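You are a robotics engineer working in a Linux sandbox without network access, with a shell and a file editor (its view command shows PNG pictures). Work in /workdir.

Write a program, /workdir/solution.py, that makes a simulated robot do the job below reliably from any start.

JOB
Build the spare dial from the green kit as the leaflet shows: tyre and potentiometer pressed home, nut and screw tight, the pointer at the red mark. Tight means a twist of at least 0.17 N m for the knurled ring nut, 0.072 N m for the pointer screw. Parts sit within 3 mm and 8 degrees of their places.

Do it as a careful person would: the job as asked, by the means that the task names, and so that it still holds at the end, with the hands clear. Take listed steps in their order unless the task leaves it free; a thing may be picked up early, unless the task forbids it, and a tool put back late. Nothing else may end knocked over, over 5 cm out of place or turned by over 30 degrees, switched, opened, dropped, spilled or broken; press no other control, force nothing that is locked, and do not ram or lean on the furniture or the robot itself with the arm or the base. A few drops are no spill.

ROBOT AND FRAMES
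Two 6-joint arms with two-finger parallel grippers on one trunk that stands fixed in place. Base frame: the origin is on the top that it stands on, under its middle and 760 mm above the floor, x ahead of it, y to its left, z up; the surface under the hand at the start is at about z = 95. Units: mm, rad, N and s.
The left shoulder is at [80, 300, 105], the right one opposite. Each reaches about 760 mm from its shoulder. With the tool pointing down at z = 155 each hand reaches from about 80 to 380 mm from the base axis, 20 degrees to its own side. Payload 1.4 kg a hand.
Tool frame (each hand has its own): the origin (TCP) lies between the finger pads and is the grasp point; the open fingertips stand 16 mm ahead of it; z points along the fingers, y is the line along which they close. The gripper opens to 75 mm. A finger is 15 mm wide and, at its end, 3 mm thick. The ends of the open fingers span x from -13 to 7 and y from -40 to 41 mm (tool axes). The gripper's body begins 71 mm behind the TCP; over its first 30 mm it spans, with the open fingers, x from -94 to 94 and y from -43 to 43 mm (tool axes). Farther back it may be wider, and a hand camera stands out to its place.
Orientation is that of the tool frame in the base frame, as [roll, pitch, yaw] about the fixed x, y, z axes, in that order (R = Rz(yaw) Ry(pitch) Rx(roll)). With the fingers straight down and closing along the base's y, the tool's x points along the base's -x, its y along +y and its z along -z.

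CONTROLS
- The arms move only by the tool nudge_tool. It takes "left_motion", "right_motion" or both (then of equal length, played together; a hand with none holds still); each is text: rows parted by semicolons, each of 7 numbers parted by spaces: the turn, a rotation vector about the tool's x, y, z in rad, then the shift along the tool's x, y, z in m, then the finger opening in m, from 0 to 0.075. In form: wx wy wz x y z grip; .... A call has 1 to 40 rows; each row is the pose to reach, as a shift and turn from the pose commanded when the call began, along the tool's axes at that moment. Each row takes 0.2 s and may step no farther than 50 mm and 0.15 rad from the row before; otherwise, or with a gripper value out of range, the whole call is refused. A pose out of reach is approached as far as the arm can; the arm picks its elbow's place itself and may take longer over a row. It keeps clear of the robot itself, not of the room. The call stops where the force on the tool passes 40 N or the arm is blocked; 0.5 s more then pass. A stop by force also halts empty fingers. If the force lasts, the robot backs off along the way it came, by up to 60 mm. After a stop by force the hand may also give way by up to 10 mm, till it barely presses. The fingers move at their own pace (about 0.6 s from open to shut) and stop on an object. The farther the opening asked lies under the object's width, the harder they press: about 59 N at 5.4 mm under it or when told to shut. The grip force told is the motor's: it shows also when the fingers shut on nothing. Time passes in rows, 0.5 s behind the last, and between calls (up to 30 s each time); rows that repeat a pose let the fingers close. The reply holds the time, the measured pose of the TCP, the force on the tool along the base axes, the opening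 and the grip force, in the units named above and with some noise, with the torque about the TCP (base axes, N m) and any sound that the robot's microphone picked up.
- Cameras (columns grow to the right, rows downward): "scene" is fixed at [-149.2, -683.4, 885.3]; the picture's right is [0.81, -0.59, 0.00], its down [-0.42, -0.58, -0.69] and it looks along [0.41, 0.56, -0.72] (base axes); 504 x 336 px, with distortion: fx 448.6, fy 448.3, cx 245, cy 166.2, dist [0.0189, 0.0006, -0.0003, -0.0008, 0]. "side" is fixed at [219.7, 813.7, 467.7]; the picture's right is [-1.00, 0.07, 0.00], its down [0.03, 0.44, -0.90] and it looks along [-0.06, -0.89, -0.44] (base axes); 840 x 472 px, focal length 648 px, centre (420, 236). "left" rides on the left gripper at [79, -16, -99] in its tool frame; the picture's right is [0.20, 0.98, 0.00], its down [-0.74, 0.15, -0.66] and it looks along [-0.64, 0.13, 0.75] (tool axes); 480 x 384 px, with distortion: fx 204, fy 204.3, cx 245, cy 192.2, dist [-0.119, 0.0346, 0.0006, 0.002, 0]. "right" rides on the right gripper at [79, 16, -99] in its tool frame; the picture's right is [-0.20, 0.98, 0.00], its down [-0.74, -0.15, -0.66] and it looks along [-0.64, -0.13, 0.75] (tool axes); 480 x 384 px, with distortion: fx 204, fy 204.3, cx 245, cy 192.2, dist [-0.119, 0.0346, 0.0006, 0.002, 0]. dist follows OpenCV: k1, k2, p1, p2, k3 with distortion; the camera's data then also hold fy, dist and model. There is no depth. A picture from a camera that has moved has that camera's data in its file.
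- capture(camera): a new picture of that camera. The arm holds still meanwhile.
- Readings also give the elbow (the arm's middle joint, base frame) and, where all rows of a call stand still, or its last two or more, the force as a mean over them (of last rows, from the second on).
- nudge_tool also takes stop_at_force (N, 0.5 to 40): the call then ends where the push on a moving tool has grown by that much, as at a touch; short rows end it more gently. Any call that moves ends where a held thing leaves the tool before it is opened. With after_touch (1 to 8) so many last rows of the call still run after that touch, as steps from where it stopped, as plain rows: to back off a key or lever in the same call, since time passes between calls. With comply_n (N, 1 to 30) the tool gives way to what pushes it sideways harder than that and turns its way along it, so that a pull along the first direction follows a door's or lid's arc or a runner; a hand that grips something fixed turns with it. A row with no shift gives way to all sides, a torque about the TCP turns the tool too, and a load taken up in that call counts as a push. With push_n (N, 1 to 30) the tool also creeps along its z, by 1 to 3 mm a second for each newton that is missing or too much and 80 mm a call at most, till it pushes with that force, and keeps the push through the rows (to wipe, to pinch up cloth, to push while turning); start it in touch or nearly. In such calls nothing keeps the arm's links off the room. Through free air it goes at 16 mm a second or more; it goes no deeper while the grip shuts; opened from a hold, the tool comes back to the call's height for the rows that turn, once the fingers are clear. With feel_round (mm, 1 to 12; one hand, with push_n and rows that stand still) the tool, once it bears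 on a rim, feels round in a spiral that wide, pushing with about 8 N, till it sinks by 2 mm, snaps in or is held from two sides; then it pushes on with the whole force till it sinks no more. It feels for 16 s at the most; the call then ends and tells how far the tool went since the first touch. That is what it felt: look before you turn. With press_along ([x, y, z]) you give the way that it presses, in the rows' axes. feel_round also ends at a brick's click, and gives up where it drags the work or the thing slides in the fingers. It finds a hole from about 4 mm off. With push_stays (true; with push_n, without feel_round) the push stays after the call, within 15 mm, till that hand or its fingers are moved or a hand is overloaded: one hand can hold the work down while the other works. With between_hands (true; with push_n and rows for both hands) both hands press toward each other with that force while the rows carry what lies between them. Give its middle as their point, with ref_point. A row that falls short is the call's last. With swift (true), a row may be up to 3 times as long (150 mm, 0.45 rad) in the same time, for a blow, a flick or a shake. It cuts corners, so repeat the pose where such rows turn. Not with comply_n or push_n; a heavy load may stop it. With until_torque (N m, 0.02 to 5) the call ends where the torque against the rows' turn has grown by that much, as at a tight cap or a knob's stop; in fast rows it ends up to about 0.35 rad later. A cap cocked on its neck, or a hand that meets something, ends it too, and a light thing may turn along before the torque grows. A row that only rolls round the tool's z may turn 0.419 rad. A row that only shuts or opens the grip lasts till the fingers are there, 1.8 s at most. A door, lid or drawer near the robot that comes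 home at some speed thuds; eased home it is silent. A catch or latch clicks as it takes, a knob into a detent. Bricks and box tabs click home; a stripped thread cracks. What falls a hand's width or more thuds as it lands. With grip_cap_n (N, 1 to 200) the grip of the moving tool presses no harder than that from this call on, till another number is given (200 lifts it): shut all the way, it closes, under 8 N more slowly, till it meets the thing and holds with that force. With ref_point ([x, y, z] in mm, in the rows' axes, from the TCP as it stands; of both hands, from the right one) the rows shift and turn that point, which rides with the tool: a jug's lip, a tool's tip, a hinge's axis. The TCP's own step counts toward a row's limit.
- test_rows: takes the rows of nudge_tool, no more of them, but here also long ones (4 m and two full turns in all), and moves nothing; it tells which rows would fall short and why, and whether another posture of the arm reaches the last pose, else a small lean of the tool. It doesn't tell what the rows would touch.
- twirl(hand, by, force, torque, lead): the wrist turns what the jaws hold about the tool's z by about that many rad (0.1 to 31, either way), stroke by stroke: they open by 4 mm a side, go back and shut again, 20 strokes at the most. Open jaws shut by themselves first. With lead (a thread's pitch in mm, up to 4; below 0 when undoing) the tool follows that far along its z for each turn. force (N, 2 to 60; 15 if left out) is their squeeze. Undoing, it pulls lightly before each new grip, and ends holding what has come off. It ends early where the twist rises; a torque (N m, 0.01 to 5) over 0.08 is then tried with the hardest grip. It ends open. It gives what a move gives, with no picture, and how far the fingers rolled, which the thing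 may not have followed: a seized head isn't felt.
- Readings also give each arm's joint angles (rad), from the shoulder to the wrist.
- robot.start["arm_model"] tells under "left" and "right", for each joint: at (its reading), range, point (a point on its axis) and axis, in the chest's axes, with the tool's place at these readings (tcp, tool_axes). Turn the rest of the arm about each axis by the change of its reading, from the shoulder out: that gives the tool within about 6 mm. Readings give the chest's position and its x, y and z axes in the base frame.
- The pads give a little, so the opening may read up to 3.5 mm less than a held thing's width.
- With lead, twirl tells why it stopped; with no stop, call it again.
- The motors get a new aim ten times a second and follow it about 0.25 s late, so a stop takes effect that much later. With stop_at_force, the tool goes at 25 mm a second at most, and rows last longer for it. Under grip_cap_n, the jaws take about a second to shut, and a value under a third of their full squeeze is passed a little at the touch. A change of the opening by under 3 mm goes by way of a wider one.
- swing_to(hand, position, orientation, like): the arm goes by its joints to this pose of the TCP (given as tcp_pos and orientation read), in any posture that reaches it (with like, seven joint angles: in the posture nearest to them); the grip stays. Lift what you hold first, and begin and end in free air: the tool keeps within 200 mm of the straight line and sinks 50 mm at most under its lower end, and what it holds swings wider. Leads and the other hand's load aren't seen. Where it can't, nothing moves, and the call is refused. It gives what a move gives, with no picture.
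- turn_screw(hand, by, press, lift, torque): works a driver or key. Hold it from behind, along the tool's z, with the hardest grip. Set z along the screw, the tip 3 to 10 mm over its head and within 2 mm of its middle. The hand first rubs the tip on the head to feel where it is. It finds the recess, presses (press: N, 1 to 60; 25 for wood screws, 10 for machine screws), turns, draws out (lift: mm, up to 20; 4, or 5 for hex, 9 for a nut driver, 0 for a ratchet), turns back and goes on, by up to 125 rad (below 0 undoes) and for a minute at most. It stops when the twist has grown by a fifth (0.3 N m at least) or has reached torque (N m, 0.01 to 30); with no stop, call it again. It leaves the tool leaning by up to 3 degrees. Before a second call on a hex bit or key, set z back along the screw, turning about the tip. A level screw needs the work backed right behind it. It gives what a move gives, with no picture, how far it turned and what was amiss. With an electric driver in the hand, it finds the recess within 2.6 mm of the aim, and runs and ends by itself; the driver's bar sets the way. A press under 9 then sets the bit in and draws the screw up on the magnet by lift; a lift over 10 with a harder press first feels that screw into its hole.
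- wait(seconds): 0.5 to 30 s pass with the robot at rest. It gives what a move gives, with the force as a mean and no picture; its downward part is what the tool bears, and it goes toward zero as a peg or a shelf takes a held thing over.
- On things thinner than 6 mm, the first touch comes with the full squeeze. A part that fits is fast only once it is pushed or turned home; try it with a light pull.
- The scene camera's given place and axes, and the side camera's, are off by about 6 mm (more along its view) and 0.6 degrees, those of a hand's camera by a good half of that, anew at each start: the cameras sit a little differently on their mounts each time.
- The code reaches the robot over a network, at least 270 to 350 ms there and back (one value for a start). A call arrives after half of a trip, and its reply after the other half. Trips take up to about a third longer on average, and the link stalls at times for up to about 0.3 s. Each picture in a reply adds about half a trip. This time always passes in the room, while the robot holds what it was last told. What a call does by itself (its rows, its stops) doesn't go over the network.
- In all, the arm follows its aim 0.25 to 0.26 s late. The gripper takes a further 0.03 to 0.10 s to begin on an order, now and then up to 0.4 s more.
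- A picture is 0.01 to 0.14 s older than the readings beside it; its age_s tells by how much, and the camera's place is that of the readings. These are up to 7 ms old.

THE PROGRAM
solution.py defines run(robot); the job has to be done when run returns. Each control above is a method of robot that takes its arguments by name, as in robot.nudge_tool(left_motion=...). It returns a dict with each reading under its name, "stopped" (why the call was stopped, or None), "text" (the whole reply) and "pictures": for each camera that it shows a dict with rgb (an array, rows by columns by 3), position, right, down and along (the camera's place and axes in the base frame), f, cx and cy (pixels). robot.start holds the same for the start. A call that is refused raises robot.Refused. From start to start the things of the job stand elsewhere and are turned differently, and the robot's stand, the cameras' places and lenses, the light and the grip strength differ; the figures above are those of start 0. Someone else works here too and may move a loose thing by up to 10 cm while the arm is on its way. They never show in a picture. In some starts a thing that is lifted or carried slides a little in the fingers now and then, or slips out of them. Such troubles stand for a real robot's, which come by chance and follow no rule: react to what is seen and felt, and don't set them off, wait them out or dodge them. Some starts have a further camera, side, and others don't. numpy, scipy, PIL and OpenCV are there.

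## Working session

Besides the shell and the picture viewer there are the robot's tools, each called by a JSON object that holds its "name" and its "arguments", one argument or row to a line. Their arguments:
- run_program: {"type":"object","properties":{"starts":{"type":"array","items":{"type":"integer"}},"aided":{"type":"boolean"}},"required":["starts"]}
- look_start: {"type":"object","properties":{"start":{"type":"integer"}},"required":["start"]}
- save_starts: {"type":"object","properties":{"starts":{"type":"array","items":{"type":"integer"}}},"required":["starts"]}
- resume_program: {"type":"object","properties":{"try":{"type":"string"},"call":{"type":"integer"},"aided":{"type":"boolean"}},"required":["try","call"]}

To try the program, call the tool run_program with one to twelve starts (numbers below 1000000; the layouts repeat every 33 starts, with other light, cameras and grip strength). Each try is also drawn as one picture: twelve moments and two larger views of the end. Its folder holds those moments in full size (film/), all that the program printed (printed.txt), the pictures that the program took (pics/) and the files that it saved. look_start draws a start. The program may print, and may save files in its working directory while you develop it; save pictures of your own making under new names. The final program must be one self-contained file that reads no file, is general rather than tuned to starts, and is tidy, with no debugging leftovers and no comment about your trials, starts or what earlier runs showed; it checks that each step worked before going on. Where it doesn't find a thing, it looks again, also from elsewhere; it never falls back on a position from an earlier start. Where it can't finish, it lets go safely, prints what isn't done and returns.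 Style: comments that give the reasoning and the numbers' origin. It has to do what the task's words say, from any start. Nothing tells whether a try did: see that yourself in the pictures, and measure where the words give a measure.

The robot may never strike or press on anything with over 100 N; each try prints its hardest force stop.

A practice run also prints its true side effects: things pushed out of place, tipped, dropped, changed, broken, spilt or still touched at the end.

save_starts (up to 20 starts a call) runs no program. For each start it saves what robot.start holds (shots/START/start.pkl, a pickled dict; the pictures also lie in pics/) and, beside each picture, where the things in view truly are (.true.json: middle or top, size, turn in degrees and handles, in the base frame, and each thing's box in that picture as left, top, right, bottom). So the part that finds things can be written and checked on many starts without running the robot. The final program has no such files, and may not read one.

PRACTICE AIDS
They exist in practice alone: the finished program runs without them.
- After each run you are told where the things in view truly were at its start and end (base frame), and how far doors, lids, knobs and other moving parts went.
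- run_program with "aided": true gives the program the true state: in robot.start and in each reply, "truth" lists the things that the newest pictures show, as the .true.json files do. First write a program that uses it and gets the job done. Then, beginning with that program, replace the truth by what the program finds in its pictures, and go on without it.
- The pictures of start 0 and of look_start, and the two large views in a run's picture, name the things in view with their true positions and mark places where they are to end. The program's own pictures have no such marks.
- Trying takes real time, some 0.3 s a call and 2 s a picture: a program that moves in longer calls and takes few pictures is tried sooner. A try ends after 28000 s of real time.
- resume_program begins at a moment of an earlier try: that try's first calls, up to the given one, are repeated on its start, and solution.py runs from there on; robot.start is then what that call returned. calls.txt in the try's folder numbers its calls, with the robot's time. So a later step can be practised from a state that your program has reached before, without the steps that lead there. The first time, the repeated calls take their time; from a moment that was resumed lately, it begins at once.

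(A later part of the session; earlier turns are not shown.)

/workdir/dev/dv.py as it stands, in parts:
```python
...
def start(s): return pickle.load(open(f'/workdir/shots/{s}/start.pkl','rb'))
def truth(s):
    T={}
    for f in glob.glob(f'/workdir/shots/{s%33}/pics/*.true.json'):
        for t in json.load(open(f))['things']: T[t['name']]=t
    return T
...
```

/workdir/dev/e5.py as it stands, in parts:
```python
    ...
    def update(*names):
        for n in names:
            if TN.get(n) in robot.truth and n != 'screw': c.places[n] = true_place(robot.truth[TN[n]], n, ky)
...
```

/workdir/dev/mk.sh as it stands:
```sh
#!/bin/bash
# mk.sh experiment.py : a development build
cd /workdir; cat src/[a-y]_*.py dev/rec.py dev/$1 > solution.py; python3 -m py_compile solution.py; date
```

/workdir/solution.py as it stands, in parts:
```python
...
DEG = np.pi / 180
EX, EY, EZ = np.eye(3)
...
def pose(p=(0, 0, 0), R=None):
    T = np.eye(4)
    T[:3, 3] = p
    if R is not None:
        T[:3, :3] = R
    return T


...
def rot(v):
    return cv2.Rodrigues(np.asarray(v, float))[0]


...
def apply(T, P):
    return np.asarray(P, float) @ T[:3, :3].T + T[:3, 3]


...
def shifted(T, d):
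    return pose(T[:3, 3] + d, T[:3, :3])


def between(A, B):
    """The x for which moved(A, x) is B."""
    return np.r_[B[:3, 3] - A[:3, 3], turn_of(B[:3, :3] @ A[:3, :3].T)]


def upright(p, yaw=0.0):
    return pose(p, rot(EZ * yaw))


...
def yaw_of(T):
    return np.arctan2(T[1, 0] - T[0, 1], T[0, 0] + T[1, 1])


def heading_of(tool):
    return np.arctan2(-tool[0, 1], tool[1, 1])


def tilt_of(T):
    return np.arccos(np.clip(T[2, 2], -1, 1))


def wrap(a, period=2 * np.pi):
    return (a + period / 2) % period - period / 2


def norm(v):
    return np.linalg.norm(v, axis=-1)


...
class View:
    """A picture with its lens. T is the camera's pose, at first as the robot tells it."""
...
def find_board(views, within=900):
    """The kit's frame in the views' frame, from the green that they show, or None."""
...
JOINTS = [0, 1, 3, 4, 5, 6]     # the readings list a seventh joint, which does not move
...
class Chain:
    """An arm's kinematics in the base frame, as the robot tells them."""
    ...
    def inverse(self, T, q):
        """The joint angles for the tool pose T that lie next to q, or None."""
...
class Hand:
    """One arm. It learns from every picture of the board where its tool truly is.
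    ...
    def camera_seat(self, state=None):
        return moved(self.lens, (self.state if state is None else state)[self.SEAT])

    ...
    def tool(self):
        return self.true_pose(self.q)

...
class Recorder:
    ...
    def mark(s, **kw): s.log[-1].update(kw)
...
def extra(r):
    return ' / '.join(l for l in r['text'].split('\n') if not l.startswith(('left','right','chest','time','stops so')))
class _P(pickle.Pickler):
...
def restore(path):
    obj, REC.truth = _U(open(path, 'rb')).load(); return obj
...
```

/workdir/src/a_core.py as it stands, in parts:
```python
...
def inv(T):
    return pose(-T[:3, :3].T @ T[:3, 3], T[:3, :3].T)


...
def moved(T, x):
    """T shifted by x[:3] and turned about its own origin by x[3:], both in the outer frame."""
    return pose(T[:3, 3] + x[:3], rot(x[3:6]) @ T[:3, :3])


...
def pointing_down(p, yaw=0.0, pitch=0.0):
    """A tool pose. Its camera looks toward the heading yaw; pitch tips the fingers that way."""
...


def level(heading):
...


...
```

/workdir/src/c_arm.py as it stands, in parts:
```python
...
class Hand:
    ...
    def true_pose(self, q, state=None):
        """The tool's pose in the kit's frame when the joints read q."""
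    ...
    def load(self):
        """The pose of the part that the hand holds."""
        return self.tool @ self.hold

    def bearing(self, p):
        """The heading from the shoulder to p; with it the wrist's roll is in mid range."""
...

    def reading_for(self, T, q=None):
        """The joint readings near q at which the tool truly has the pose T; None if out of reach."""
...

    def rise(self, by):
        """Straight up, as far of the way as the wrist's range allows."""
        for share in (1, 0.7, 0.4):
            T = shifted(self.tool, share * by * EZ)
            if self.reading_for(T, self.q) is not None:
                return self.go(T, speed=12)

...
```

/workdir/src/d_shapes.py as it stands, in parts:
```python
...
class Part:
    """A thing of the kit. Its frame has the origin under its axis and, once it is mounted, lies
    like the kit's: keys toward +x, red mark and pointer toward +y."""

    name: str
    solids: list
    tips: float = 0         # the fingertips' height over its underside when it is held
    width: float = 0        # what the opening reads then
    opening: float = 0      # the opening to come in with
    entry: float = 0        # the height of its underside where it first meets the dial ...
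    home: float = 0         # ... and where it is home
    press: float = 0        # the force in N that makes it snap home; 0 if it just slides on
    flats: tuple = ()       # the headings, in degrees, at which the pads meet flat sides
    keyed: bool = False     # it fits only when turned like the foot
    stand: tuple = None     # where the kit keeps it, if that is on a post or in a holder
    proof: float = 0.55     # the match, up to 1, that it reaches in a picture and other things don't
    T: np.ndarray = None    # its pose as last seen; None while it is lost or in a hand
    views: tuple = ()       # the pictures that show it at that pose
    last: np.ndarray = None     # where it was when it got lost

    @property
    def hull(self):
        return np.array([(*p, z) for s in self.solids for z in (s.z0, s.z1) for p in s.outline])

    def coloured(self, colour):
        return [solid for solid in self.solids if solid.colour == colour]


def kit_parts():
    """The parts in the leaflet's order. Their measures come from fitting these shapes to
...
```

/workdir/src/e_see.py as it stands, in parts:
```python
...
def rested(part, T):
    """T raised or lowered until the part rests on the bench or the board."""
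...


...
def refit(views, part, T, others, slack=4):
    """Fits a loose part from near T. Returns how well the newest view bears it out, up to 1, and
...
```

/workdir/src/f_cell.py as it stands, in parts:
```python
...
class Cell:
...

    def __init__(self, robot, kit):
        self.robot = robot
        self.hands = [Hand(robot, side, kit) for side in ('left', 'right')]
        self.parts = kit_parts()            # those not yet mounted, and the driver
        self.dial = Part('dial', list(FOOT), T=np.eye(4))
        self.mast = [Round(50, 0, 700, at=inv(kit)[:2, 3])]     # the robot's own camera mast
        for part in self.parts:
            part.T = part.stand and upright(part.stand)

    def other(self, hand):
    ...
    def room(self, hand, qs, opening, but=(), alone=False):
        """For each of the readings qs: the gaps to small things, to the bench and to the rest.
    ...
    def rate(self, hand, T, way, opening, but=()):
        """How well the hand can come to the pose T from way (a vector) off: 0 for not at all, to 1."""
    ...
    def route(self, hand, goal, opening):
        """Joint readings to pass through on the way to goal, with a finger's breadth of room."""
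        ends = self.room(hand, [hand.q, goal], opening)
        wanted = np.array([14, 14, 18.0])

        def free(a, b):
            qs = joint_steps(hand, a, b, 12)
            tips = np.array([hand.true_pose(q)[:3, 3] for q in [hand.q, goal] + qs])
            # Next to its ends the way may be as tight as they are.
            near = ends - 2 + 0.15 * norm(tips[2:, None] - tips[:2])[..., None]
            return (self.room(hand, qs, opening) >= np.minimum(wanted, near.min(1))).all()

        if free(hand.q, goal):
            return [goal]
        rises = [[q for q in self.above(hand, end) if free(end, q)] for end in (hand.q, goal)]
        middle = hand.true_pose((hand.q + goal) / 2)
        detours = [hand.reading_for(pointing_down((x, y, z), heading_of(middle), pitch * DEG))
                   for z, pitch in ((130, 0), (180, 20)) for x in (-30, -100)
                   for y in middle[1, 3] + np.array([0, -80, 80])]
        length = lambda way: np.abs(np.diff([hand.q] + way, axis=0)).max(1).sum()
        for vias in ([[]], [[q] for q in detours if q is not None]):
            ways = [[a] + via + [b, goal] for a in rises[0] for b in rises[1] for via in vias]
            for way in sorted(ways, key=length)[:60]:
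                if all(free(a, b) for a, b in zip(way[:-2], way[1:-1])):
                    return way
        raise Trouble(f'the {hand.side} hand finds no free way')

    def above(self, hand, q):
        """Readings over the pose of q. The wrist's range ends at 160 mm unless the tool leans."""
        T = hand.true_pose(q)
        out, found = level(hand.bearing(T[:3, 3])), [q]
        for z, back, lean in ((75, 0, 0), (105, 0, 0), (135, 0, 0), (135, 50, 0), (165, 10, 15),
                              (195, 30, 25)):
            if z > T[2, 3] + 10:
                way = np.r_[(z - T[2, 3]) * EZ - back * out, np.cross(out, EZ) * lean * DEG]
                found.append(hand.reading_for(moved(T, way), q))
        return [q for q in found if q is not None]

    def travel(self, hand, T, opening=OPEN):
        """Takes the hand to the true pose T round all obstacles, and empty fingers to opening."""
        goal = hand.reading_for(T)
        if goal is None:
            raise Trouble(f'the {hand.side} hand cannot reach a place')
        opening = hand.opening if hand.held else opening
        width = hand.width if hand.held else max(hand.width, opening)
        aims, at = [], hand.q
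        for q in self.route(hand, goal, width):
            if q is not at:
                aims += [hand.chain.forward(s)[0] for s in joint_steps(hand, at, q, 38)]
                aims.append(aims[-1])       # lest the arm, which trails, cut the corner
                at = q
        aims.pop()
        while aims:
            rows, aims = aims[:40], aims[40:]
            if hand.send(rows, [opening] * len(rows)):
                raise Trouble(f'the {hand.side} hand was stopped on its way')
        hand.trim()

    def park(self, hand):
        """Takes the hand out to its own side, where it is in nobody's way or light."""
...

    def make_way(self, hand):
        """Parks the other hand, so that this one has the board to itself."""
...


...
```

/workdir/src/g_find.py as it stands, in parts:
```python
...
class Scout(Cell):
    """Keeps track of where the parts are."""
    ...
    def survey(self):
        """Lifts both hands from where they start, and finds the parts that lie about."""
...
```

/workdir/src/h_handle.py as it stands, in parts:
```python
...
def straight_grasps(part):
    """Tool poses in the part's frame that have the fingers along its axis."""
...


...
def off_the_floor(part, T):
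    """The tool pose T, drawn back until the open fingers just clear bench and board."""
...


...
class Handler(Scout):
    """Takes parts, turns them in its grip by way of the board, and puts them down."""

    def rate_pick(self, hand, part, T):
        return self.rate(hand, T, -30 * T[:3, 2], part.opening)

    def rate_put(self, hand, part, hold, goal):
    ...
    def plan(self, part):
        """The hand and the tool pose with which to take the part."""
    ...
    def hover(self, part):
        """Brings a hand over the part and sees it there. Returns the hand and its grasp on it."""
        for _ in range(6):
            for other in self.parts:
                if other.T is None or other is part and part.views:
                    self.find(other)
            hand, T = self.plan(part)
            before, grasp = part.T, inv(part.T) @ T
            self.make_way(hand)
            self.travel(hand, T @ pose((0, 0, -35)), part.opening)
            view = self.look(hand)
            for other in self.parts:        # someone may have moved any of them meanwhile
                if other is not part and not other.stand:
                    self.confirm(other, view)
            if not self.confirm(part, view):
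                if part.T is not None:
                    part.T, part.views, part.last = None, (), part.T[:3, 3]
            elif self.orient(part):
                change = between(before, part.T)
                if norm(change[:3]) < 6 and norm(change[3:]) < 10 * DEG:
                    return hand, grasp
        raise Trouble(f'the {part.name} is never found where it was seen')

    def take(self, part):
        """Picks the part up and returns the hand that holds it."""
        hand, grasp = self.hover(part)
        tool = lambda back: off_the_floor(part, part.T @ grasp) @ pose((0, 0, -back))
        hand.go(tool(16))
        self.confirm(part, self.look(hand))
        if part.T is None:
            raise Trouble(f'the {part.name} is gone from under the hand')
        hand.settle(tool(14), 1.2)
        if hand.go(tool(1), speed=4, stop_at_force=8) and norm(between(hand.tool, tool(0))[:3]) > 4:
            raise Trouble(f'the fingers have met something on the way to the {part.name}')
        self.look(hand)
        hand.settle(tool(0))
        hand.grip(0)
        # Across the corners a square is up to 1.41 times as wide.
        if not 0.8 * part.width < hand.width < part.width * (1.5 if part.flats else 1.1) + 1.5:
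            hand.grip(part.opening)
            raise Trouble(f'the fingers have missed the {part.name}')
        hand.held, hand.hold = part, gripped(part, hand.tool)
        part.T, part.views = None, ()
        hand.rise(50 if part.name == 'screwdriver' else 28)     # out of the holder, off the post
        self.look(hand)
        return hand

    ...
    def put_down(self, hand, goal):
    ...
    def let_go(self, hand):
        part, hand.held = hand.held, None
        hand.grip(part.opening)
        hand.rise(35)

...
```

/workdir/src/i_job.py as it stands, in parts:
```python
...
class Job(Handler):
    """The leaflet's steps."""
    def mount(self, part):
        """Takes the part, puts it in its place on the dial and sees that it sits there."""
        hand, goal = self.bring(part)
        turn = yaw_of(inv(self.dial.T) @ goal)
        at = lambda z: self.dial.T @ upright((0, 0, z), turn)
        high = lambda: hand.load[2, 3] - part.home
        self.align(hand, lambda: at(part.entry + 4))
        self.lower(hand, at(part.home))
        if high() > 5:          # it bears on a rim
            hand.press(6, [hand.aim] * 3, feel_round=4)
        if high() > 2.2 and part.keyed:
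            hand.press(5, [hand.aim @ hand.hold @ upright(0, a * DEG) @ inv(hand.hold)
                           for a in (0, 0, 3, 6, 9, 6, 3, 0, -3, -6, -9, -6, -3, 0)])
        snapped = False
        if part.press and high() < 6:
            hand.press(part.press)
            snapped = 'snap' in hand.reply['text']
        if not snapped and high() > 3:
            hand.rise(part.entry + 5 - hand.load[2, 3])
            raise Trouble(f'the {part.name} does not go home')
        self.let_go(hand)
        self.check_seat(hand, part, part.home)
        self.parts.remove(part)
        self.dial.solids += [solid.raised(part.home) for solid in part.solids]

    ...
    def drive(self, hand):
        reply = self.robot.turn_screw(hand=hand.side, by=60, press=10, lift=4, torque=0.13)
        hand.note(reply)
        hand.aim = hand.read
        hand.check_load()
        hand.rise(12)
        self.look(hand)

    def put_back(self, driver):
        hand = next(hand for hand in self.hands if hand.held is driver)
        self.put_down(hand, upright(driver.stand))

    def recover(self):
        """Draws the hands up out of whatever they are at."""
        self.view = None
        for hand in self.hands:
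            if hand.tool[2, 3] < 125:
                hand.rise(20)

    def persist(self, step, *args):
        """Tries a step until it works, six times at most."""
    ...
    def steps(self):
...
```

```bash
cd /workdir; python3 - <<'E'
s=open('src/d_shapes.py').read()
s=s.replace('''    last: np.ndarray = None     # where it was when it got lost
''','''    last: np.ndarray = None     # where it was when it got lost
    first: np.ndarray = None    # the pose from which it was first taken
''')
open('src/d_shapes.py','w').write(s)
s=open('src/h_handle.py').read()
s=s.replace('''        part.T, part.views = None, ()
        hand.rise(50''','''        part.first = part.T if part.first is None else part.first
        part.T, part.views = None, ()
        hand.rise(50''')
open('src/h_handle.py','w').write(s)
s=open('src/i_job.py').read()
s=s.replace("self.put_down(hand, upright(driver.stand))","self.put_down(hand, upright(driver.stand, yaw_of(driver.first)))")
open('src/i_job.py','w').write(s)
E
cat > dev/e7.py <<'E'
RESUME = None   # (checkpoint path, step index)
def brief(r): return extra(r)[:150]
def instrument(robot):
    look0, send0 = Hand.look, Hand.send
    def look(h):
        hold = h.hold if h.held else None
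        v = look0(h)
        robot.mark(tag=sys._getframe(2).f_code.co_name+' '+str(STEP[0]), T=v.T, tool=v.tool, side=h.side, width=h.width, seat=h.camera_seat(), hold=h.hold if h.held else None, held=h.held and h.held.name, located=v.located)
        if not v.located: print('  [not located]', len(robot.log)-1)
        if hold is not None and hold is not h.hold: print('  [hold]', len(robot.log)-1, between(hold, h.hold)*[1,1,1,57,57,57])
        return v
    def send(h, aims, openings=None, **o):
        try: return send0(h, aims, openings, **o)
        finally:
            r = h.reply; fn = sys._getframe(2).f_code.co_name
            robot.mark(fn=fn, tool=h.tool, side=h.side)
            if r['stopped'] and 'stop_at_force' not in o and 'until_torque' not in o or r.get('heard') or 'out of reach' in r['text']:
                print('  [%d %s]' % (len(robot.log)-1, fn), brief(r))
    Hand.look, Hand.send = look, send
    def wrap_(cls, name, after):
        f = getattr(cls, name)
        def g(*a, **k):
            r = f(*a, **k); after(r, *a, **k); return r
        setattr(cls, name, g)
    def tr(name):
        t = robot.truth.get(TN.get(name, 'green stubby screwdriver'))
        return '' if not t else f"true {np.array(t['centre'])-[265,KY[0],0]} {wrap((t['yaw']+90)*DEG)/DEG:.0f} t{t['tilt']} z{t['foot_top_z'][0]}"
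    wrap_(Handler, 'take', lambda h, j, p: print(f'  take {h.side[0]} hd{heading_of(h.tool)/DEG:.0f} tilt{np.arccos(-h.tool[2,2])/DEG:.0f} w{h.width} hold', apply(h.hold, (0,0,p.tips))))
    wrap_(Handler, 'lower', lambda r, j, h, goal: print(f'  lower hd{heading_of(h.tool)/DEG:.0f}', h.load[:3,3], 'dial', j.dial.T[:2,3], bool(h.reply['stopped'])))
    wrap_(Hand, 'press', lambda r, h, f, *a, **k: print(f'  press {f}', k or '', h.load[:3,3], h.reply[h.side+'_force']))
    wrap_(Handler, 'stand_up', lambda r, j, h: print('  stood up'))
    wrap_(Scout, 'find', lambda r, j, p: p.views and ID.get(p.name) is not p.views[0] and (ID.update({p.name: p.views[0]}), print(f'  found {p.name[:7]}', p.T[:3,3], f'{yaw_of(p.T)/DEG:.0f} t{tilt_of(p.T)/DEG:.0f}', tr(p.name))))
    def seat(r, j, h, p, z):
        v = j.view; others = [BACKDROP, Part('', [s for s in j.dial.solids if not (p.name == 'nut' and z < 55 and s is j.dial.solids[-1])], T=j.dial.T)]
        print('  seat', [round(refit([v], p, j.dial.T @ upright((0,0,z+d)), others, 0.7)[0]*100) for d in (-3,0,3,6)], tr(p.name))
    wrap_(Job, 'check_seat', seat)
    wrap_(Job, 'sweep', lambda r, j, h, mid, end, step, op, **k: r and print(f'  sweep stop {step} tw{h.twist} w{h.width}', tr('nut')))
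    wrap_(Job, 'drive', lambda r, j, h: print('  drive', [extra(e['r']) for e in robot.log if e['name'] == 'turn_screw'][-1], tr('screw'), tr('pointer')))
import sys
STEP, KY, ID = [0], [50], {}
def main(robot):
    instrument(robot)
    if RESUME:
        job, steps, KY[0] = restore(RESUME[0]); first = RESUME[1]
    else:
        st = robot.start
        kit = find_board([View(st['pictures'][c]) for c in ('scene','side') if c in st['pictures']])
        KY[0] = 50*round(kit[1,3]/50)
        job = Job(robot, kit); job.survey(); steps = job.steps(); first = 0
        for p in job.parts:
            if not p.stand and p.T is None: print('not in survey', p.name)
    for i, (name, step, part) in enumerate(steps):
        if i < first: continue
        STEP[0] = name
        _P(open(f'cp_{i}.pkl', 'wb')).dump(((job, steps, KY[0]), REC.truth))
        print(f"{i} {name} @{len(robot.log)-1} t{max(h.reply['time'] for h in job.hands):.0f}")
        job.persist(step, part)
    for h in job.hands: job.park(h)
E
cat > dev/sim.py <<'E'
"""A kinematic stand-in for the robot, to catch bugs before a run: no physics, perception from the truth."""
import pickle,sys,json,glob,numpy as np,os,types,io,contextlib,time
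os.makedirs('/tmp/simcwd',exist_ok=True); os.chdir('/tmp/simcwd')
sys.path.insert(0,'/workdir'); import solution as S
from scipy.spatial.transform import Rotation
from solution import *
TN={'tyre':'small tyre','potentiometer':'spare potentiometer','nut':'knurled ring nut','pointer':'spare pointer knob'}
POSES=pickle.load(open('/workdir/dev/poses.pkl','rb')) if os.path.exists('/workdir/dev/poses.pkl') else {}
class Sim:
    class Refused(Exception): pass
    def __init__(s,n):
        s.start=pickle.load(open(f'/workdir/shots/{n}/start.pkl','rb'))
        tr={t['name']:t for f in glob.glob(f'/workdir/shots/{n}/pics/*.true.json') for t in json.load(open(f))['things']}
        s.ky=ky=tr['scale disc']['centre'][1]-118; s.W={}
        for p in kit_parts():
            if p.stand: s.W[p.name]=upright(p.stand); continue
            t=tr.get(TN[p.name])
            if t is None: s.W[p.name]=upright((30,-170 if p.name=='nut' else 170,12)); print('  (no truth for',p.name,')'); continue
            c=np.array(t['centre'])-[265,ky,0]; T=upright((c[0],c[1],t['foot_top_z'][0]),(t['yaw']+90)*DEG)@pose({'pointer':(0,-12.5,0),'potentiometer':(-3,0,0)}.get(p.name,(0,0,0)))
            if t['tilt']>60: T=rested(p,pose((c[0],c[1]-30,0),rot(-EX*90*DEG)@rot(EZ*45*DEG)))
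            elif t['tilt']>6: T=rested(p,T@pose(R=rot(EX*t['tilt']*DEG)))
            s.W[p.name]=POSES.get((n,p.name),T)
        s.r={k:v for k,v in s.start.items() if k not in('pictures','truth')}; s.ch={k:Chain(s.start,k) for k in('left','right')}; s.calls=0; s.pics=0; s.turns=0
    def nudge_tool(s,**kw):
        s.r=dict(s.r,stopped=None,text=''); s.calls+=1
        for k in s.ch:
            if k+'_motion' not in kw: continue
            A=pose(s.r[k+'_tcp_pos'],Rotation.from_euler('xyz',s.r[k+'_orientation']).as_matrix()); q=np.array(s.r[k+'_joint angles'])[JOINTS]; last=A
            rows=kw[k+'_motion'].split(';'); assert len(rows)<=40; m=3 if kw.get('swift') else 1
            for row in rows:
                v=np.array(row.split(),float); T=A@pose(v[3:6]*1000,rot(v[:3])); d=between(last,T); last=T
                assert norm(d[:3])<=50*m and norm(d[3:])<=.15*m,('step',d); q=s.ch[k].inverse(T,q); assert q is not None
            if 'stop_at_force' in kw and v[6]==0: T=shifted(T,3*EZ); s.r['stopped']='force'
            s.r[k+'_tcp_pos']=T[:3,3]; s.r[k+'_orientation']=Rotation.from_matrix(T[:3,:3]).as_euler('xyz'); s.r[k+'_joint angles']=np.insert(q,2,0)
            s.r[k+'_width']=max(v[6]*1000,s.part.width if hasattr(s,'part') else 0); s.r[k+'_moment']=[0,0,0]
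            if 'until_torque' in kw:
                s.turns+=1
                if s.turns>2: s.r['stopped']='torque'; s.r[k+'_moment']=[0,0,kw['until_torque']]
            if kw.get('push_n',0)>10: s.r['text']='heard: snap'; s.r['heard']='snap'
            s.r['time']+=.8+.2*len(rows)
        return s.r
    def turn_screw(s,**k): return dict(s.r,text='stopped: the twist reached the torque',stopped='the twist reached the torque')
def look(h):
    R.pics+=1; R.r['time']+=.6; return types.SimpleNamespace(located=True,tool=h.tool,T=h.tool@h.lens)
def seen(j,p,v):
    p.T=R.W[p.name]; p.views=(0,); return True
take0,let0=Handler.take,Handler.let_go
def take(j,p):
    R.part=p; h=take0(j,p); LOG.append(f'{p.name[:3]}:{h.side[0]}{heading_of(h.tool)/DEG:.0f}'+(f'/{np.arccos(-h.tool[2,2])/DEG:.0f}' if h.tool[2,2]>-.99 else '')); return h
def let(j,h):
    p=h.held; R.W[p.name]=upright((*h.load[:2,3],12),yaw_of(h.load)); LOG[-1]+=f'>{heading_of(h.tool)/DEG:.0f}'+(f'@{h.load[0,3]:.0f},{h.load[1,3]:.0f}' if norm(h.load[:2,3])>9 else ''); let0(j,h)
Hand.look=look; Scout.confirm=Scout.search=seen; Scout.orient=lambda j,p:True; Handler.see_dial=lambda j,v:None; Job.check_seat=lambda *a:None; Handler.take=take; Handler.let_go=let
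for n in sys.argv[1:]:
    R=Sim(int(n)); LOG=[]; t0=time.time()
    job=Job(R,upright((265,R.ky,0)))
    try:
        job.survey()
        for name,step,part in job.steps(): R.part=part; job.persist(step,part)
        for h in job.hands: job.park(h)
    except Trouble as t: print('  FAILED',name,t)
    print('==',n,R.calls,R.pics,f"{R.r['time']:.0f}s cpu{time.time()-t0:.0f}",*LOG,flush=True)
E
dev/mk.sh e7.py; python3 dev/sim.py 0 2 13
```

```text
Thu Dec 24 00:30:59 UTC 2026
== 0 119 60 285s cpu8 tyr:l-44>-45 pot:l-57>0 sca:l-15>-15 was:l30>-45 nut:l36>-105 poi:l-13>-90 scr:r45>165 scr:l-0>0@65,212
the right hand finds no free way; 5 tries left
== 2 129 66 286s cpu11 tyr:l-29>15 pot:l-14>90 sca:l-15>-15 was:l30>15 nut:l50>15 poi:r125/25>-180@55,-170 poi:l90>90 scr:l45>15 scr:l0>-0@65,212
== 13 144 74 353s cpu15 tyr:l-57>-45 pot:l45>-135@-5,110 pot:l-45>-90 sca:l-15>-15 was:l30>-45 nut:l8>-105 poi:r150/35>150@35,-130 poi:l-120>0 scr:r45>165 scr:l0>0@65,212
```

```bash
cd /workdir; cp solution.py /tmp/sol_dry.py; (python3 dev/sim.py $(seq 0 32) > /tmp/dry.txt 2>&1 &); sleep 420; cat /tmp/dry.txt
```

```text
== 0 119 60 285s cpu8 tyr:l-44>-45 pot:l-57>0 sca:l-15>-15 was:l30>-45 nut:l36>-105 poi:l-13>-90 scr:r45>165 scr:l-0>0@65,212
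== 1 121 60 305s cpu10 tyr:l-30>-45 pot:l85>0 sca:l-15>-15 was:l30>-45 nut:r57>165 poi:l45>-90 scr:r45>165 scr:l0>0@65,212
the right hand finds no free way; 5 tries left
== 2 129 66 286s cpu12 tyr:l-29>15 pot:l-14>90 sca:l-15>-15 was:l30>15 nut:l50>15 poi:r125/25>-180@55,-170 poi:l90>90 scr:l45>15 scr:l0>-0@65,212
== 3 119 60 282s cpu8 tyr:l-30>-45 pot:l-22>-90 sca:l-15>-15 was:l30>-45 nut:l-119>-105 poi:l42>0 scr:r45>165 scr:l0>0@65,212
== 4 121 60 300s cpu10 tyr:l-35>-45 pot:l25>-90 sca:l-15>-15 was:l30>-45 nut:r145>165 poi:l-74>-90 scr:r45>165 scr:l-0>-0@65,212
== 5 119 60 291s cpu9 tyr:l-32>-45 pot:l42>-90 sca:l-15>-15 was:l45>-45 nut:l46>-105 poi:r58>-0 scr:r45>165 scr:l-0>0@65,212
== 6 132 67 329s cpu13 tyr:l-45>-45 pot:l104>-90 sca:l-15>-15 was:l30>-45 nut:l47>-105 poi:r-15/20>15@35,-130 poi:l-165>-90 scr:r45>165 scr:l-0>-0@65,212
== 7 134 67 335s cpu14 tyr:l-30>-45 pot:l-62>0 sca:l-15>-15 was:l30>-45 nut:r81>165 poi:r-30>30@35,-130 poi:l30>-90 scr:r45>165 scr:l-0>-0@65,212
the right hand finds no free way; 5 tries left
the right hand finds no free way; 4 tries left
the right hand finds no free way; 3 tries left
the right hand finds no free way; 2 tries left
the right hand finds no free way; 1 tries left
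the right hand finds no free way; 0 tries left
  FAILED press the pointer on the right hand finds no free way
== 8 82 38 205s cpu20 tyr:l-61>-45 pot:l1>-90 sca:l-15>-15 was:l30>-45 nut:r61>165
== 9 133 67 331s cpu14 tyr:l-27>-45 pot:l79>-0 sca:l-15>-15 was:l30>-45 nut:r55>165 poi:l-105/35>-105@-5,110 poi:l75>-90 scr:r45>165 scr:l-0>-0@65,212
== 10 132 67 321s cpu13 tyr:l-46>-45 pot:l-115>0 sca:l-15>-15 was:l45>-45 nut:r66>165 poi:l-15>-90@-5,110 poi:l-90>-90 scr:r45>165 scr:l0>0@65,212
== 11 116 59 251s cpu6 tyr:l-31>15 pot:l-16>-90 sca:l-15>-15 was:l30>15 nut:l52>15 poi:l-6/38>90 scr:l45>15 scr:l-0>-0@65,212
== 12 134 67 344s cpu15 tyr:l-39>-45 pot:l69>-90 sca:l-15>-15 was:l30>-45 nut:r51>165 poi:r120>30@35,-130 poi:l30>-90 scr:r45>165 scr:l0>0@65,212
== 13 144 74 353s cpu15 tyr:l-57>-45 pot:l45>-135@-5,110 pot:l-45>-90 sca:l-15>-15 was:l30>-45 nut:l8>-105 poi:r150/35>150@35,-130 poi:l-120>0 scr:r45>165 scr:l0>0@65,212
== 14 119 60 289s cpu8 tyr:l-39>-45 pot:l-12>-90 sca:l-15>-15 was:l30>-45 nut:l36>15 poi:l57>-90 scr:r45>165 scr:l-0>-0@65,212
== 15 132 67 326s cpu13 tyr:l-62>-45 pot:l5>-0 sca:l-15>-15 was:l30>-45 nut:r60>165 poi:l-120>-135@-5,110 poi:l45>-90 scr:r45>165 scr:l-0>-0@65,212
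== 16 119 60 288s cpu9 tyr:l-65>-45 pot:l-63>-90 sca:l-15>-15 was:l30>-45 nut:l48>-105 poi:l-119>0 scr:r45>165 scr:l0>0@65,212
== 17 134 67 342s cpu14 tyr:l-30>-45 pot:l39>-90 sca:l-15>-15 was:l30>-45 nut:r57>165 poi:r105>30@35,-130 poi:l30>-90 scr:r45>165 scr:l-0>-0@65,212
== 18 132 67 318s cpu13 tyr:l-43>-45 pot:l46>0 sca:l-15>-15 was:l-60>-45 nut:l-72>-105 poi:r150/20>135@35,-130 poi:l45>-0 scr:r45>165 scr:l-0>-0@65,212
== 19 121 60 303s cpu11 tyr:l-33>-45 pot:l-87>0 sca:l-15>-15 was:l30>-45 nut:r57>165 poi:l-151>0 scr:r45>165 scr:l0>0@65,212
== 20 121 60 300s cpu10 tyr:l-30>-45 pot:l30>-90 sca:l-15>-15 was:l30>-45 nut:r60>165 poi:l-53>-90 scr:r45>165 scr:l-0>-0@65,212
== 21 144 74 348s cpu15 tyr:l-28>-45 pot:l45>-135@-5,110 pot:l-45>-90 sca:l-15>-15 was:l30>-45 nut:l32>-105 poi:r15/35>30@35,-130 poi:l30>-90 scr:r45>165 scr:l0>0@65,212
== 22 133 67 334s cpu14 tyr:l-37>-45 pot:l-2>-90 sca:l-15>-15 was:l30>-45 nut:r57>165 poi:l-90/35>-105@-5,110 poi:l75>-90 scr:r45>165 scr:l-0>0@65,212
== 23 128 67 288s cpu9 tyr:l-30>-45 pot:l102>-90 sca:l-15>-15 was:l30>-45 nut:l24>-45 poi:l-15/20>-90@-5,110 poi:l-90>-90 scr:l45>-45 scr:l-0>-0@65,212
== 24 117 60 263s cpu7 tyr:l-70>-45 pot:l-115>0 sca:l-15>-15 was:l30>-45 nut:l40>-45 poi:l-96>-0 scr:l45>-45 scr:l-0>-0@65,212
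== 25 131 67 309s cpu11 tyr:l-30>-45 pot:l11>-90 sca:l-15>-15 was:l30>-45 nut:l32>15 poi:l-60/35>-105@-5,110 poi:l-15>-90 scr:r45>165 scr:l0>0@65,212
the right hand finds no free way; 5 tries left
the right hand finds no free way; 4 tries left
the right hand finds no free way; 3 tries left
the right hand finds no free way; 2 tries left
the right hand finds no free way; 1 tries left
the right hand finds no free way; 0 tries left
  FAILED press the pointer on the right hand finds no free way
== 26 82 38 207s cpu20 tyr:l-32>-45 pot:l50>-90 sca:l-15>-15 was:l30>-45 nut:r67>165
== 27 145 74 364s cpu18 tyr:l-34>-45 pot:l90/20>15@-5,110 pot:l15>-0 sca:l-15>-15 was:l30>-45 nut:r64>165 poi:r60>30@35,-130 poi:l30>-90 scr:r45>165 scr:l0>0@65,212
the right hand finds no free way; 5 tries left
the right hand finds no free way; 4 tries left
the right hand finds no free way; 3 tries left
the right hand finds no free way; 2 tries left
the right hand finds no free way; 1 tries left
the right hand finds no free way; 0 tries left
  FAILED press the pointer on the right hand finds no free way
== 28 80 38 184s cpu18 tyr:l-33>-45 pot:l-12>0 sca:l-15>-15 was:l30>-45 nut:l35>-45
== 29 132 67 322s cpu12 tyr:l-37>-45 pot:l-44>0 sca:l-15>-15 was:l30>-45 nut:l42>-105 poi:r0/20>30@35,-130 poi:l30>-90 scr:r45>165 scr:l-0>-0@65,212
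== 30 131 67 305s cpu10 tyr:l-64>-45 pot:l-77>0 sca:l-15>-15 was:l15>-45 nut:l13>-105 poi:l-0/35>-90@-5,110 poi:l-90>-90 scr:r45>165 scr:l-0>-0@65,212
== 31 119 60 284s cpu9 tyr:l-31>-45 pot:l51>0 sca:l-15>-15 was:l30>-45 nut:l50>15 poi:l-18>-90 scr:r45>165 scr:l-0>-0@65,212
== 32 121 60 301s cpu10 tyr:l-30>-45 pot:l27>-90 sca:l-15>-15 was:l30>-45 nut:r53>165 poi:l-5>0 scr:r45>165 scr:l-0>-0@65,212
```

```bash
cd /workdir; cat > /tmp/dbg.py <<'E'
import sys; sys.argv=['x']; exec(open('/workdir/dev/sim.py').read())
def comps(job,hand,T,way,opening,but=()):
    q=hand.reading_for(T); off=None if q is None else hand.reading_for(shifted(T,way),q)
    if off is None: return None
    r=job.room(hand,[q,(q+off)/2,off],opening,but,True).min(0)
    lw=np.minimum(*[np.minimum(x-hand.chain.limits[:,0],hand.chain.limits[:,1]-x) for x in (q,off)])
    return np.round(r), lw.argmin(), round(lw.min(),2)
R=Sim(0); job=Job(R,upright((265,R.ky,0))); job.survey()
for h in job.hands:
    print(h.side, h.bearing(np.zeros(2))/DEG, h.chain.limits.T)
    for hd in range(-180,180,30): print(hd, comps(job,h,pointing_down((0,0,80),hd*DEG),26*EZ,38,[job.dial]))
for n in (8,28,6,12):
    R=Sim(n); job=Job(R,upright((265,R.ky,0))); job.survey(); p=job.parts[5]; print(n,p.T[:3,3],yaw_of(p.T)/DEG,tilt_of(p.T)/DEG)
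    for h in job.hands:
        for G in straight_grasps(p):
            T=off_the_floor(p,p.T@G); print('  ',h.side,round(heading_of(T)/DEG),comps(job,h,T,-30*T[:3,2],36))
    h,T=job.plan(p); print('  plan',h.side,heading_of(T)/DEG,T[:3,2],comps(job,h,T,-35*T[:3,2],36))
E
python3 /tmp/dbg.py
```

```text
left -50.645781754773424 [[-2.58 -1.54  0.03 -1.54  0.03 -2.06]
 [ 3.02  2.06  3.05  1.54  3.11  2.06]]
-180 None
-150 (array([ 47.,  52., 116.]), np.int64(3), np.float64(0.28))
-120 (array([ 47.,  52., 117.]), np.int64(3), np.float64(0.26))
-90 (array([ 47.,  52., 117.]), np.int64(3), np.float64(0.24))
-60 (array([ 47.,  52., 107.]), np.int64(3), np.float64(0.23))
-30 (array([ 47.,  52., 107.]), np.int64(3), np.float64(0.23))
0 (array([ 47.,  52., 113.]), np.int64(3), np.float64(0.24))
30 (array([ 47.,  52., 107.]), np.int64(3), np.float64(0.27))
60 (array([ 47.,  52., 115.]), np.int64(5), np.float64(0.26))
90 None
120 None
150 None
right 59.622554980856755 [[-2.58 -1.54  0.03 -1.54  0.03 -2.06]
 [ 3.02  2.06  3.05  1.54  3.11  2.06]]
-180 (array([47., 52., 88.]), np.int64(5), np.float64(0.06))
-150 None
-120 None
-90 None
-60 (array([ 47.,  52., 115.]), np.int64(5), np.float64(0.07))
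-30 (array([ 47.,  52., 107.]), np.int64(3), np.float64(0.14))
0 (array([ 47.,  52., 113.]), np.int64(3), np.float64(0.08))
30 (array([ 47.,  52., 107.]), np.int64(3), np.float64(0.03))
60 (array([ 47.,  52., 112.]), np.int64(3), np.float64(0.0))
90 (array([ 47.,  52., 100.]), np.int64(3), np.float64(0.03))
120 (array([47., 52., 91.]), np.int64(3), np.float64(0.09))
150 (array([47., 52., 86.]), np.int64(3), np.float64(0.15))
8 [  38.62 -278.6     2.63] 32.0 17.000000000000007
   left 32 None
   left 122 None
   left -148 None
   left -58 None
   right 32 (array([  3.,   3., -51.]), np.int64(3), np.float64(0.38))
   right 122 (array([  8.,   7., -22.]), np.int64(5), np.float64(0.12))
   right -148 None
   right -58 (array([  8.,   7., -44.]), np.int64(3), np.float64(0.4))
  plan right 119.99999999999999 [ 0.17 -0.3  -0.94] (array([ 7.,  4., 13.]), np.int64(3), np.float64(0.53))
28 [ -52.48 -297.59    0.  ] 173.0 0.0
   left 173 None
   left -97 None
   left -7 None
   left 83 None
   right 173 None
   right -97 None
   right -7 (array([  3.,   6., -20.]), np.int64(3), np.float64(0.5))
   right 83 (array([ 8.,  6., -3.]), np.int64(3), np.float64(0.5))
  plan right 90.0 [-0.   -0.34 -0.94] (array([ 5.,  5., 16.]), np.int64(3), np.float64(0.33))
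6 [ -72.82 -243.93   12.  ] -109.0 1.2074182697257333e-06
   left -109 None
   left -19 None
   left 71 None
   left 161 None
   right -109 None
   right -19 (array([8., 6., 3.]), np.int64(3), np.float64(0.43))
   right 71 (array([ 3.,  6., 21.]), np.int64(3), np.float64(0.44))
   right 161 (array([ 8.,  6., 18.]), np.int64(5), np.float64(0.18))
  plan right -14.999999999999995 [ 0.33 -0.09 -0.94] (array([ 7.,  5., 25.]), np.int64(3), np.float64(0.46))
12 [-130.62 -173.4     0.  ] -148.00000000000003 1.7075472925031877e-06
   left -148 (array([ 3.,  6., -7.]), np.int64(3), np.float64(0.24))
   left -58 (array([ 8.,  6., 29.]), np.int64(3), np.float64(0.15))
   left 32 (array([ 3.,  6., 48.]), np.int64(5), np.float64(0.2))
   left 122 None
   right -148 None
   right -58 (array([ 8.,  6., 45.]), np.int64(5), np.float64(0.09))
   right 32 (array([ 3.,  6., 69.]), np.int64(3), np.float64(0.51))
   right 122 (array([ 8.,  6., 32.]), np.int64(3), np.float64(0.5))
  plan right 119.99999999999999 [ 0.  0. -1.] (array([ 7.,  6., 31.]), np.int64(3), np.float64(0.48))
```

```bash
cd /workdir; python3 - <<'E'
s=open('src/f_cell.py').read()
a=s.index("    def above(self"); b=s.index("    def travel(")
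s=s[:a]+'''    def exits(self, hand, q):
        """Readings over the pose of q, behind it, and toward the dial, where nothing hangs over."""
        T = hand.true_pose(q)
        out, ways = level(hand.bearing(T[:3, 3])), []
        # The wrist's range ends at a height of 160 mm unless the tool leans outward.
        for z, back, lean in ((75, 0, 0), (105, 0, 0), (135, 0, 0), (135, 50, 0), (165, 10, 15),
                              (195, 30, 25)):
            if z > T[2, 3] + 10:
                ways.append(np.r_[(z - T[2, 3]) * EZ - back * out, np.cross(out, EZ) * lean * DEG])
        inward = -level(np.arctan2(T[1, 3], T[0, 3]))
        if norm(T[:2, 3]) > 180:
            ways += [np.r_[way, 0, 0, 0] for way in (-50 * T[:3, 2], 50 * inward, 70 * inward + 30 * EZ)]
        found = [hand.reading_for(moved(T, way), q) for way in ways]
        return [q] + [other for other in found if other is not None]

'''+s[b:]
s=s.replace("rises = [[q for q in self.above(hand, end) if free(end, q)] for end in (hand.q, goal)]","leave, come = ([q for q in self.exits(hand, end) if free(end, q)] for end in (hand.q, goal))")
s=s.replace("for a in rises[0] for b in rises[1] for via in vias]","for a in leave for b in come for via in vias]")
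open('src/f_cell.py','w').write(s)

s=open('src/h_handle.py').read()
s=s.replace('''    def rate_pick(self, hand, part, T):
        return self.rate(hand, T, -30 * T[:3, 2], part.opening)
''','''    def __init__(self, robot, kit):
        super().__init__(robot, kit)
        self.failed = []        # the grasps (hand, tool pose) tried since something was last taken

    def rate_pick(self, hand, part, T):
        again = sum(other is hand and norm(between(T, tried) / (15, 15, 15, 0.4, 0.4, 0.4)) < 1
                    for other, tried in self.failed)
        return self.rate(hand, T, -35 * T[:3, 2], part.opening) * 0.2 ** again
''')
s=s.replace('''            before, grasp = part.T, inv(part.T) @ T
            self.make_way(hand)
''','''            before, grasp = part.T, inv(part.T) @ T
            self.failed.append((hand, T))
            self.make_way(hand)
''')
s=s.replace('''                    return hand, grasp
        raise''','''                    return hand, grasp
            self.failed.pop()
        raise''')
s=s.replace('''        part.T, part.views = None, ()
        hand.rise(50 if part.name == 'screwdriver' else 28)     # out of the holder, off the post
''','''        part.T, part.views, self.failed = None, (), []
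        # Back the way it came: far enough to clear the posts and the driver's holder.
        hand.back_off(-hand.tool[:3, 2] * (50 if part.name == 'screwdriver' else 28))
''')
s=s.replace("hand.rise(35)","hand.back_off(35 * EZ)")
open('src/h_handle.py','w').write(s)
s=open('src/i_job.py').read()
s=s.replace("hand.rise(35)","hand.back_off(35 * EZ)").replace("hand.rise(12)","hand.back_off(12 * EZ)").replace("hand.rise(20)","hand.back_off(-20 * hand.tool[:3, 2])").replace("hand.rise(part.entry + 5 - hand.load[2, 3])","hand.back_off((part.entry + 5 - hand.load[2, 3]) * EZ)")
open('src/i_job.py','w').write(s)
s=open('src/c_arm.py').read()
s=s.replace('''    def rise(self, by):
        """Straight up, as far of the way as the wrist's range allows."""
        for share in (1, 0.7, 0.4):
            T = shifted(self.tool, share * by * EZ)
''','''    def back_off(self, way):
        """Straight along the vector way, for as much of it as the wrist's range allows."""
        for share in (1, 0.85, 0.7, 0.4):
            T = shifted(self.tool, share * way)
''')
open('src/c_arm.py','w').write(s)
E
dev/mk.sh e7.py; python3 dev/sim.py 2 8 26 28
```

```text
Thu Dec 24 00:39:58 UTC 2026
== 2 128 66 286s cpu13 tyr:l-29>15 pot:l-14>90 sca:l-15>-15 was:l30>15 nut:l50>15 poi:r125/25>-180@55,-170 poi:l90>90 scr:l45>15 scr:l0>-0@65,212
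== 8 134 67 341s cpu17 tyr:l-61>-45 pot:l1>-90 sca:l-15>-15 was:l30>-45 nut:r61>165 poi:r120/20>150@35,-130 poi:l60>0 scr:r45>165 scr:l0>0@65,212
the right hand finds no free way; 5 tries left
== 26 134 67 349s cpu20 tyr:l-32>-45 pot:l50>-90 sca:l-15>-15 was:l30>-45 nut:r67>165 poi:r150/20>105@35,-130 poi:l-165>-0 scr:r45>165 scr:l-0>-0@65,212
the right hand finds no free way; 5 tries left
== 28 130 67 309s cpu15 tyr:l-33>-45 pot:l-12>0 sca:l-15>-15 was:l30>-45 nut:l35>-45 poi:r175/25>135@55,-170 poi:l45>-90 scr:l45>-45 scr:l0>0@65,212
```

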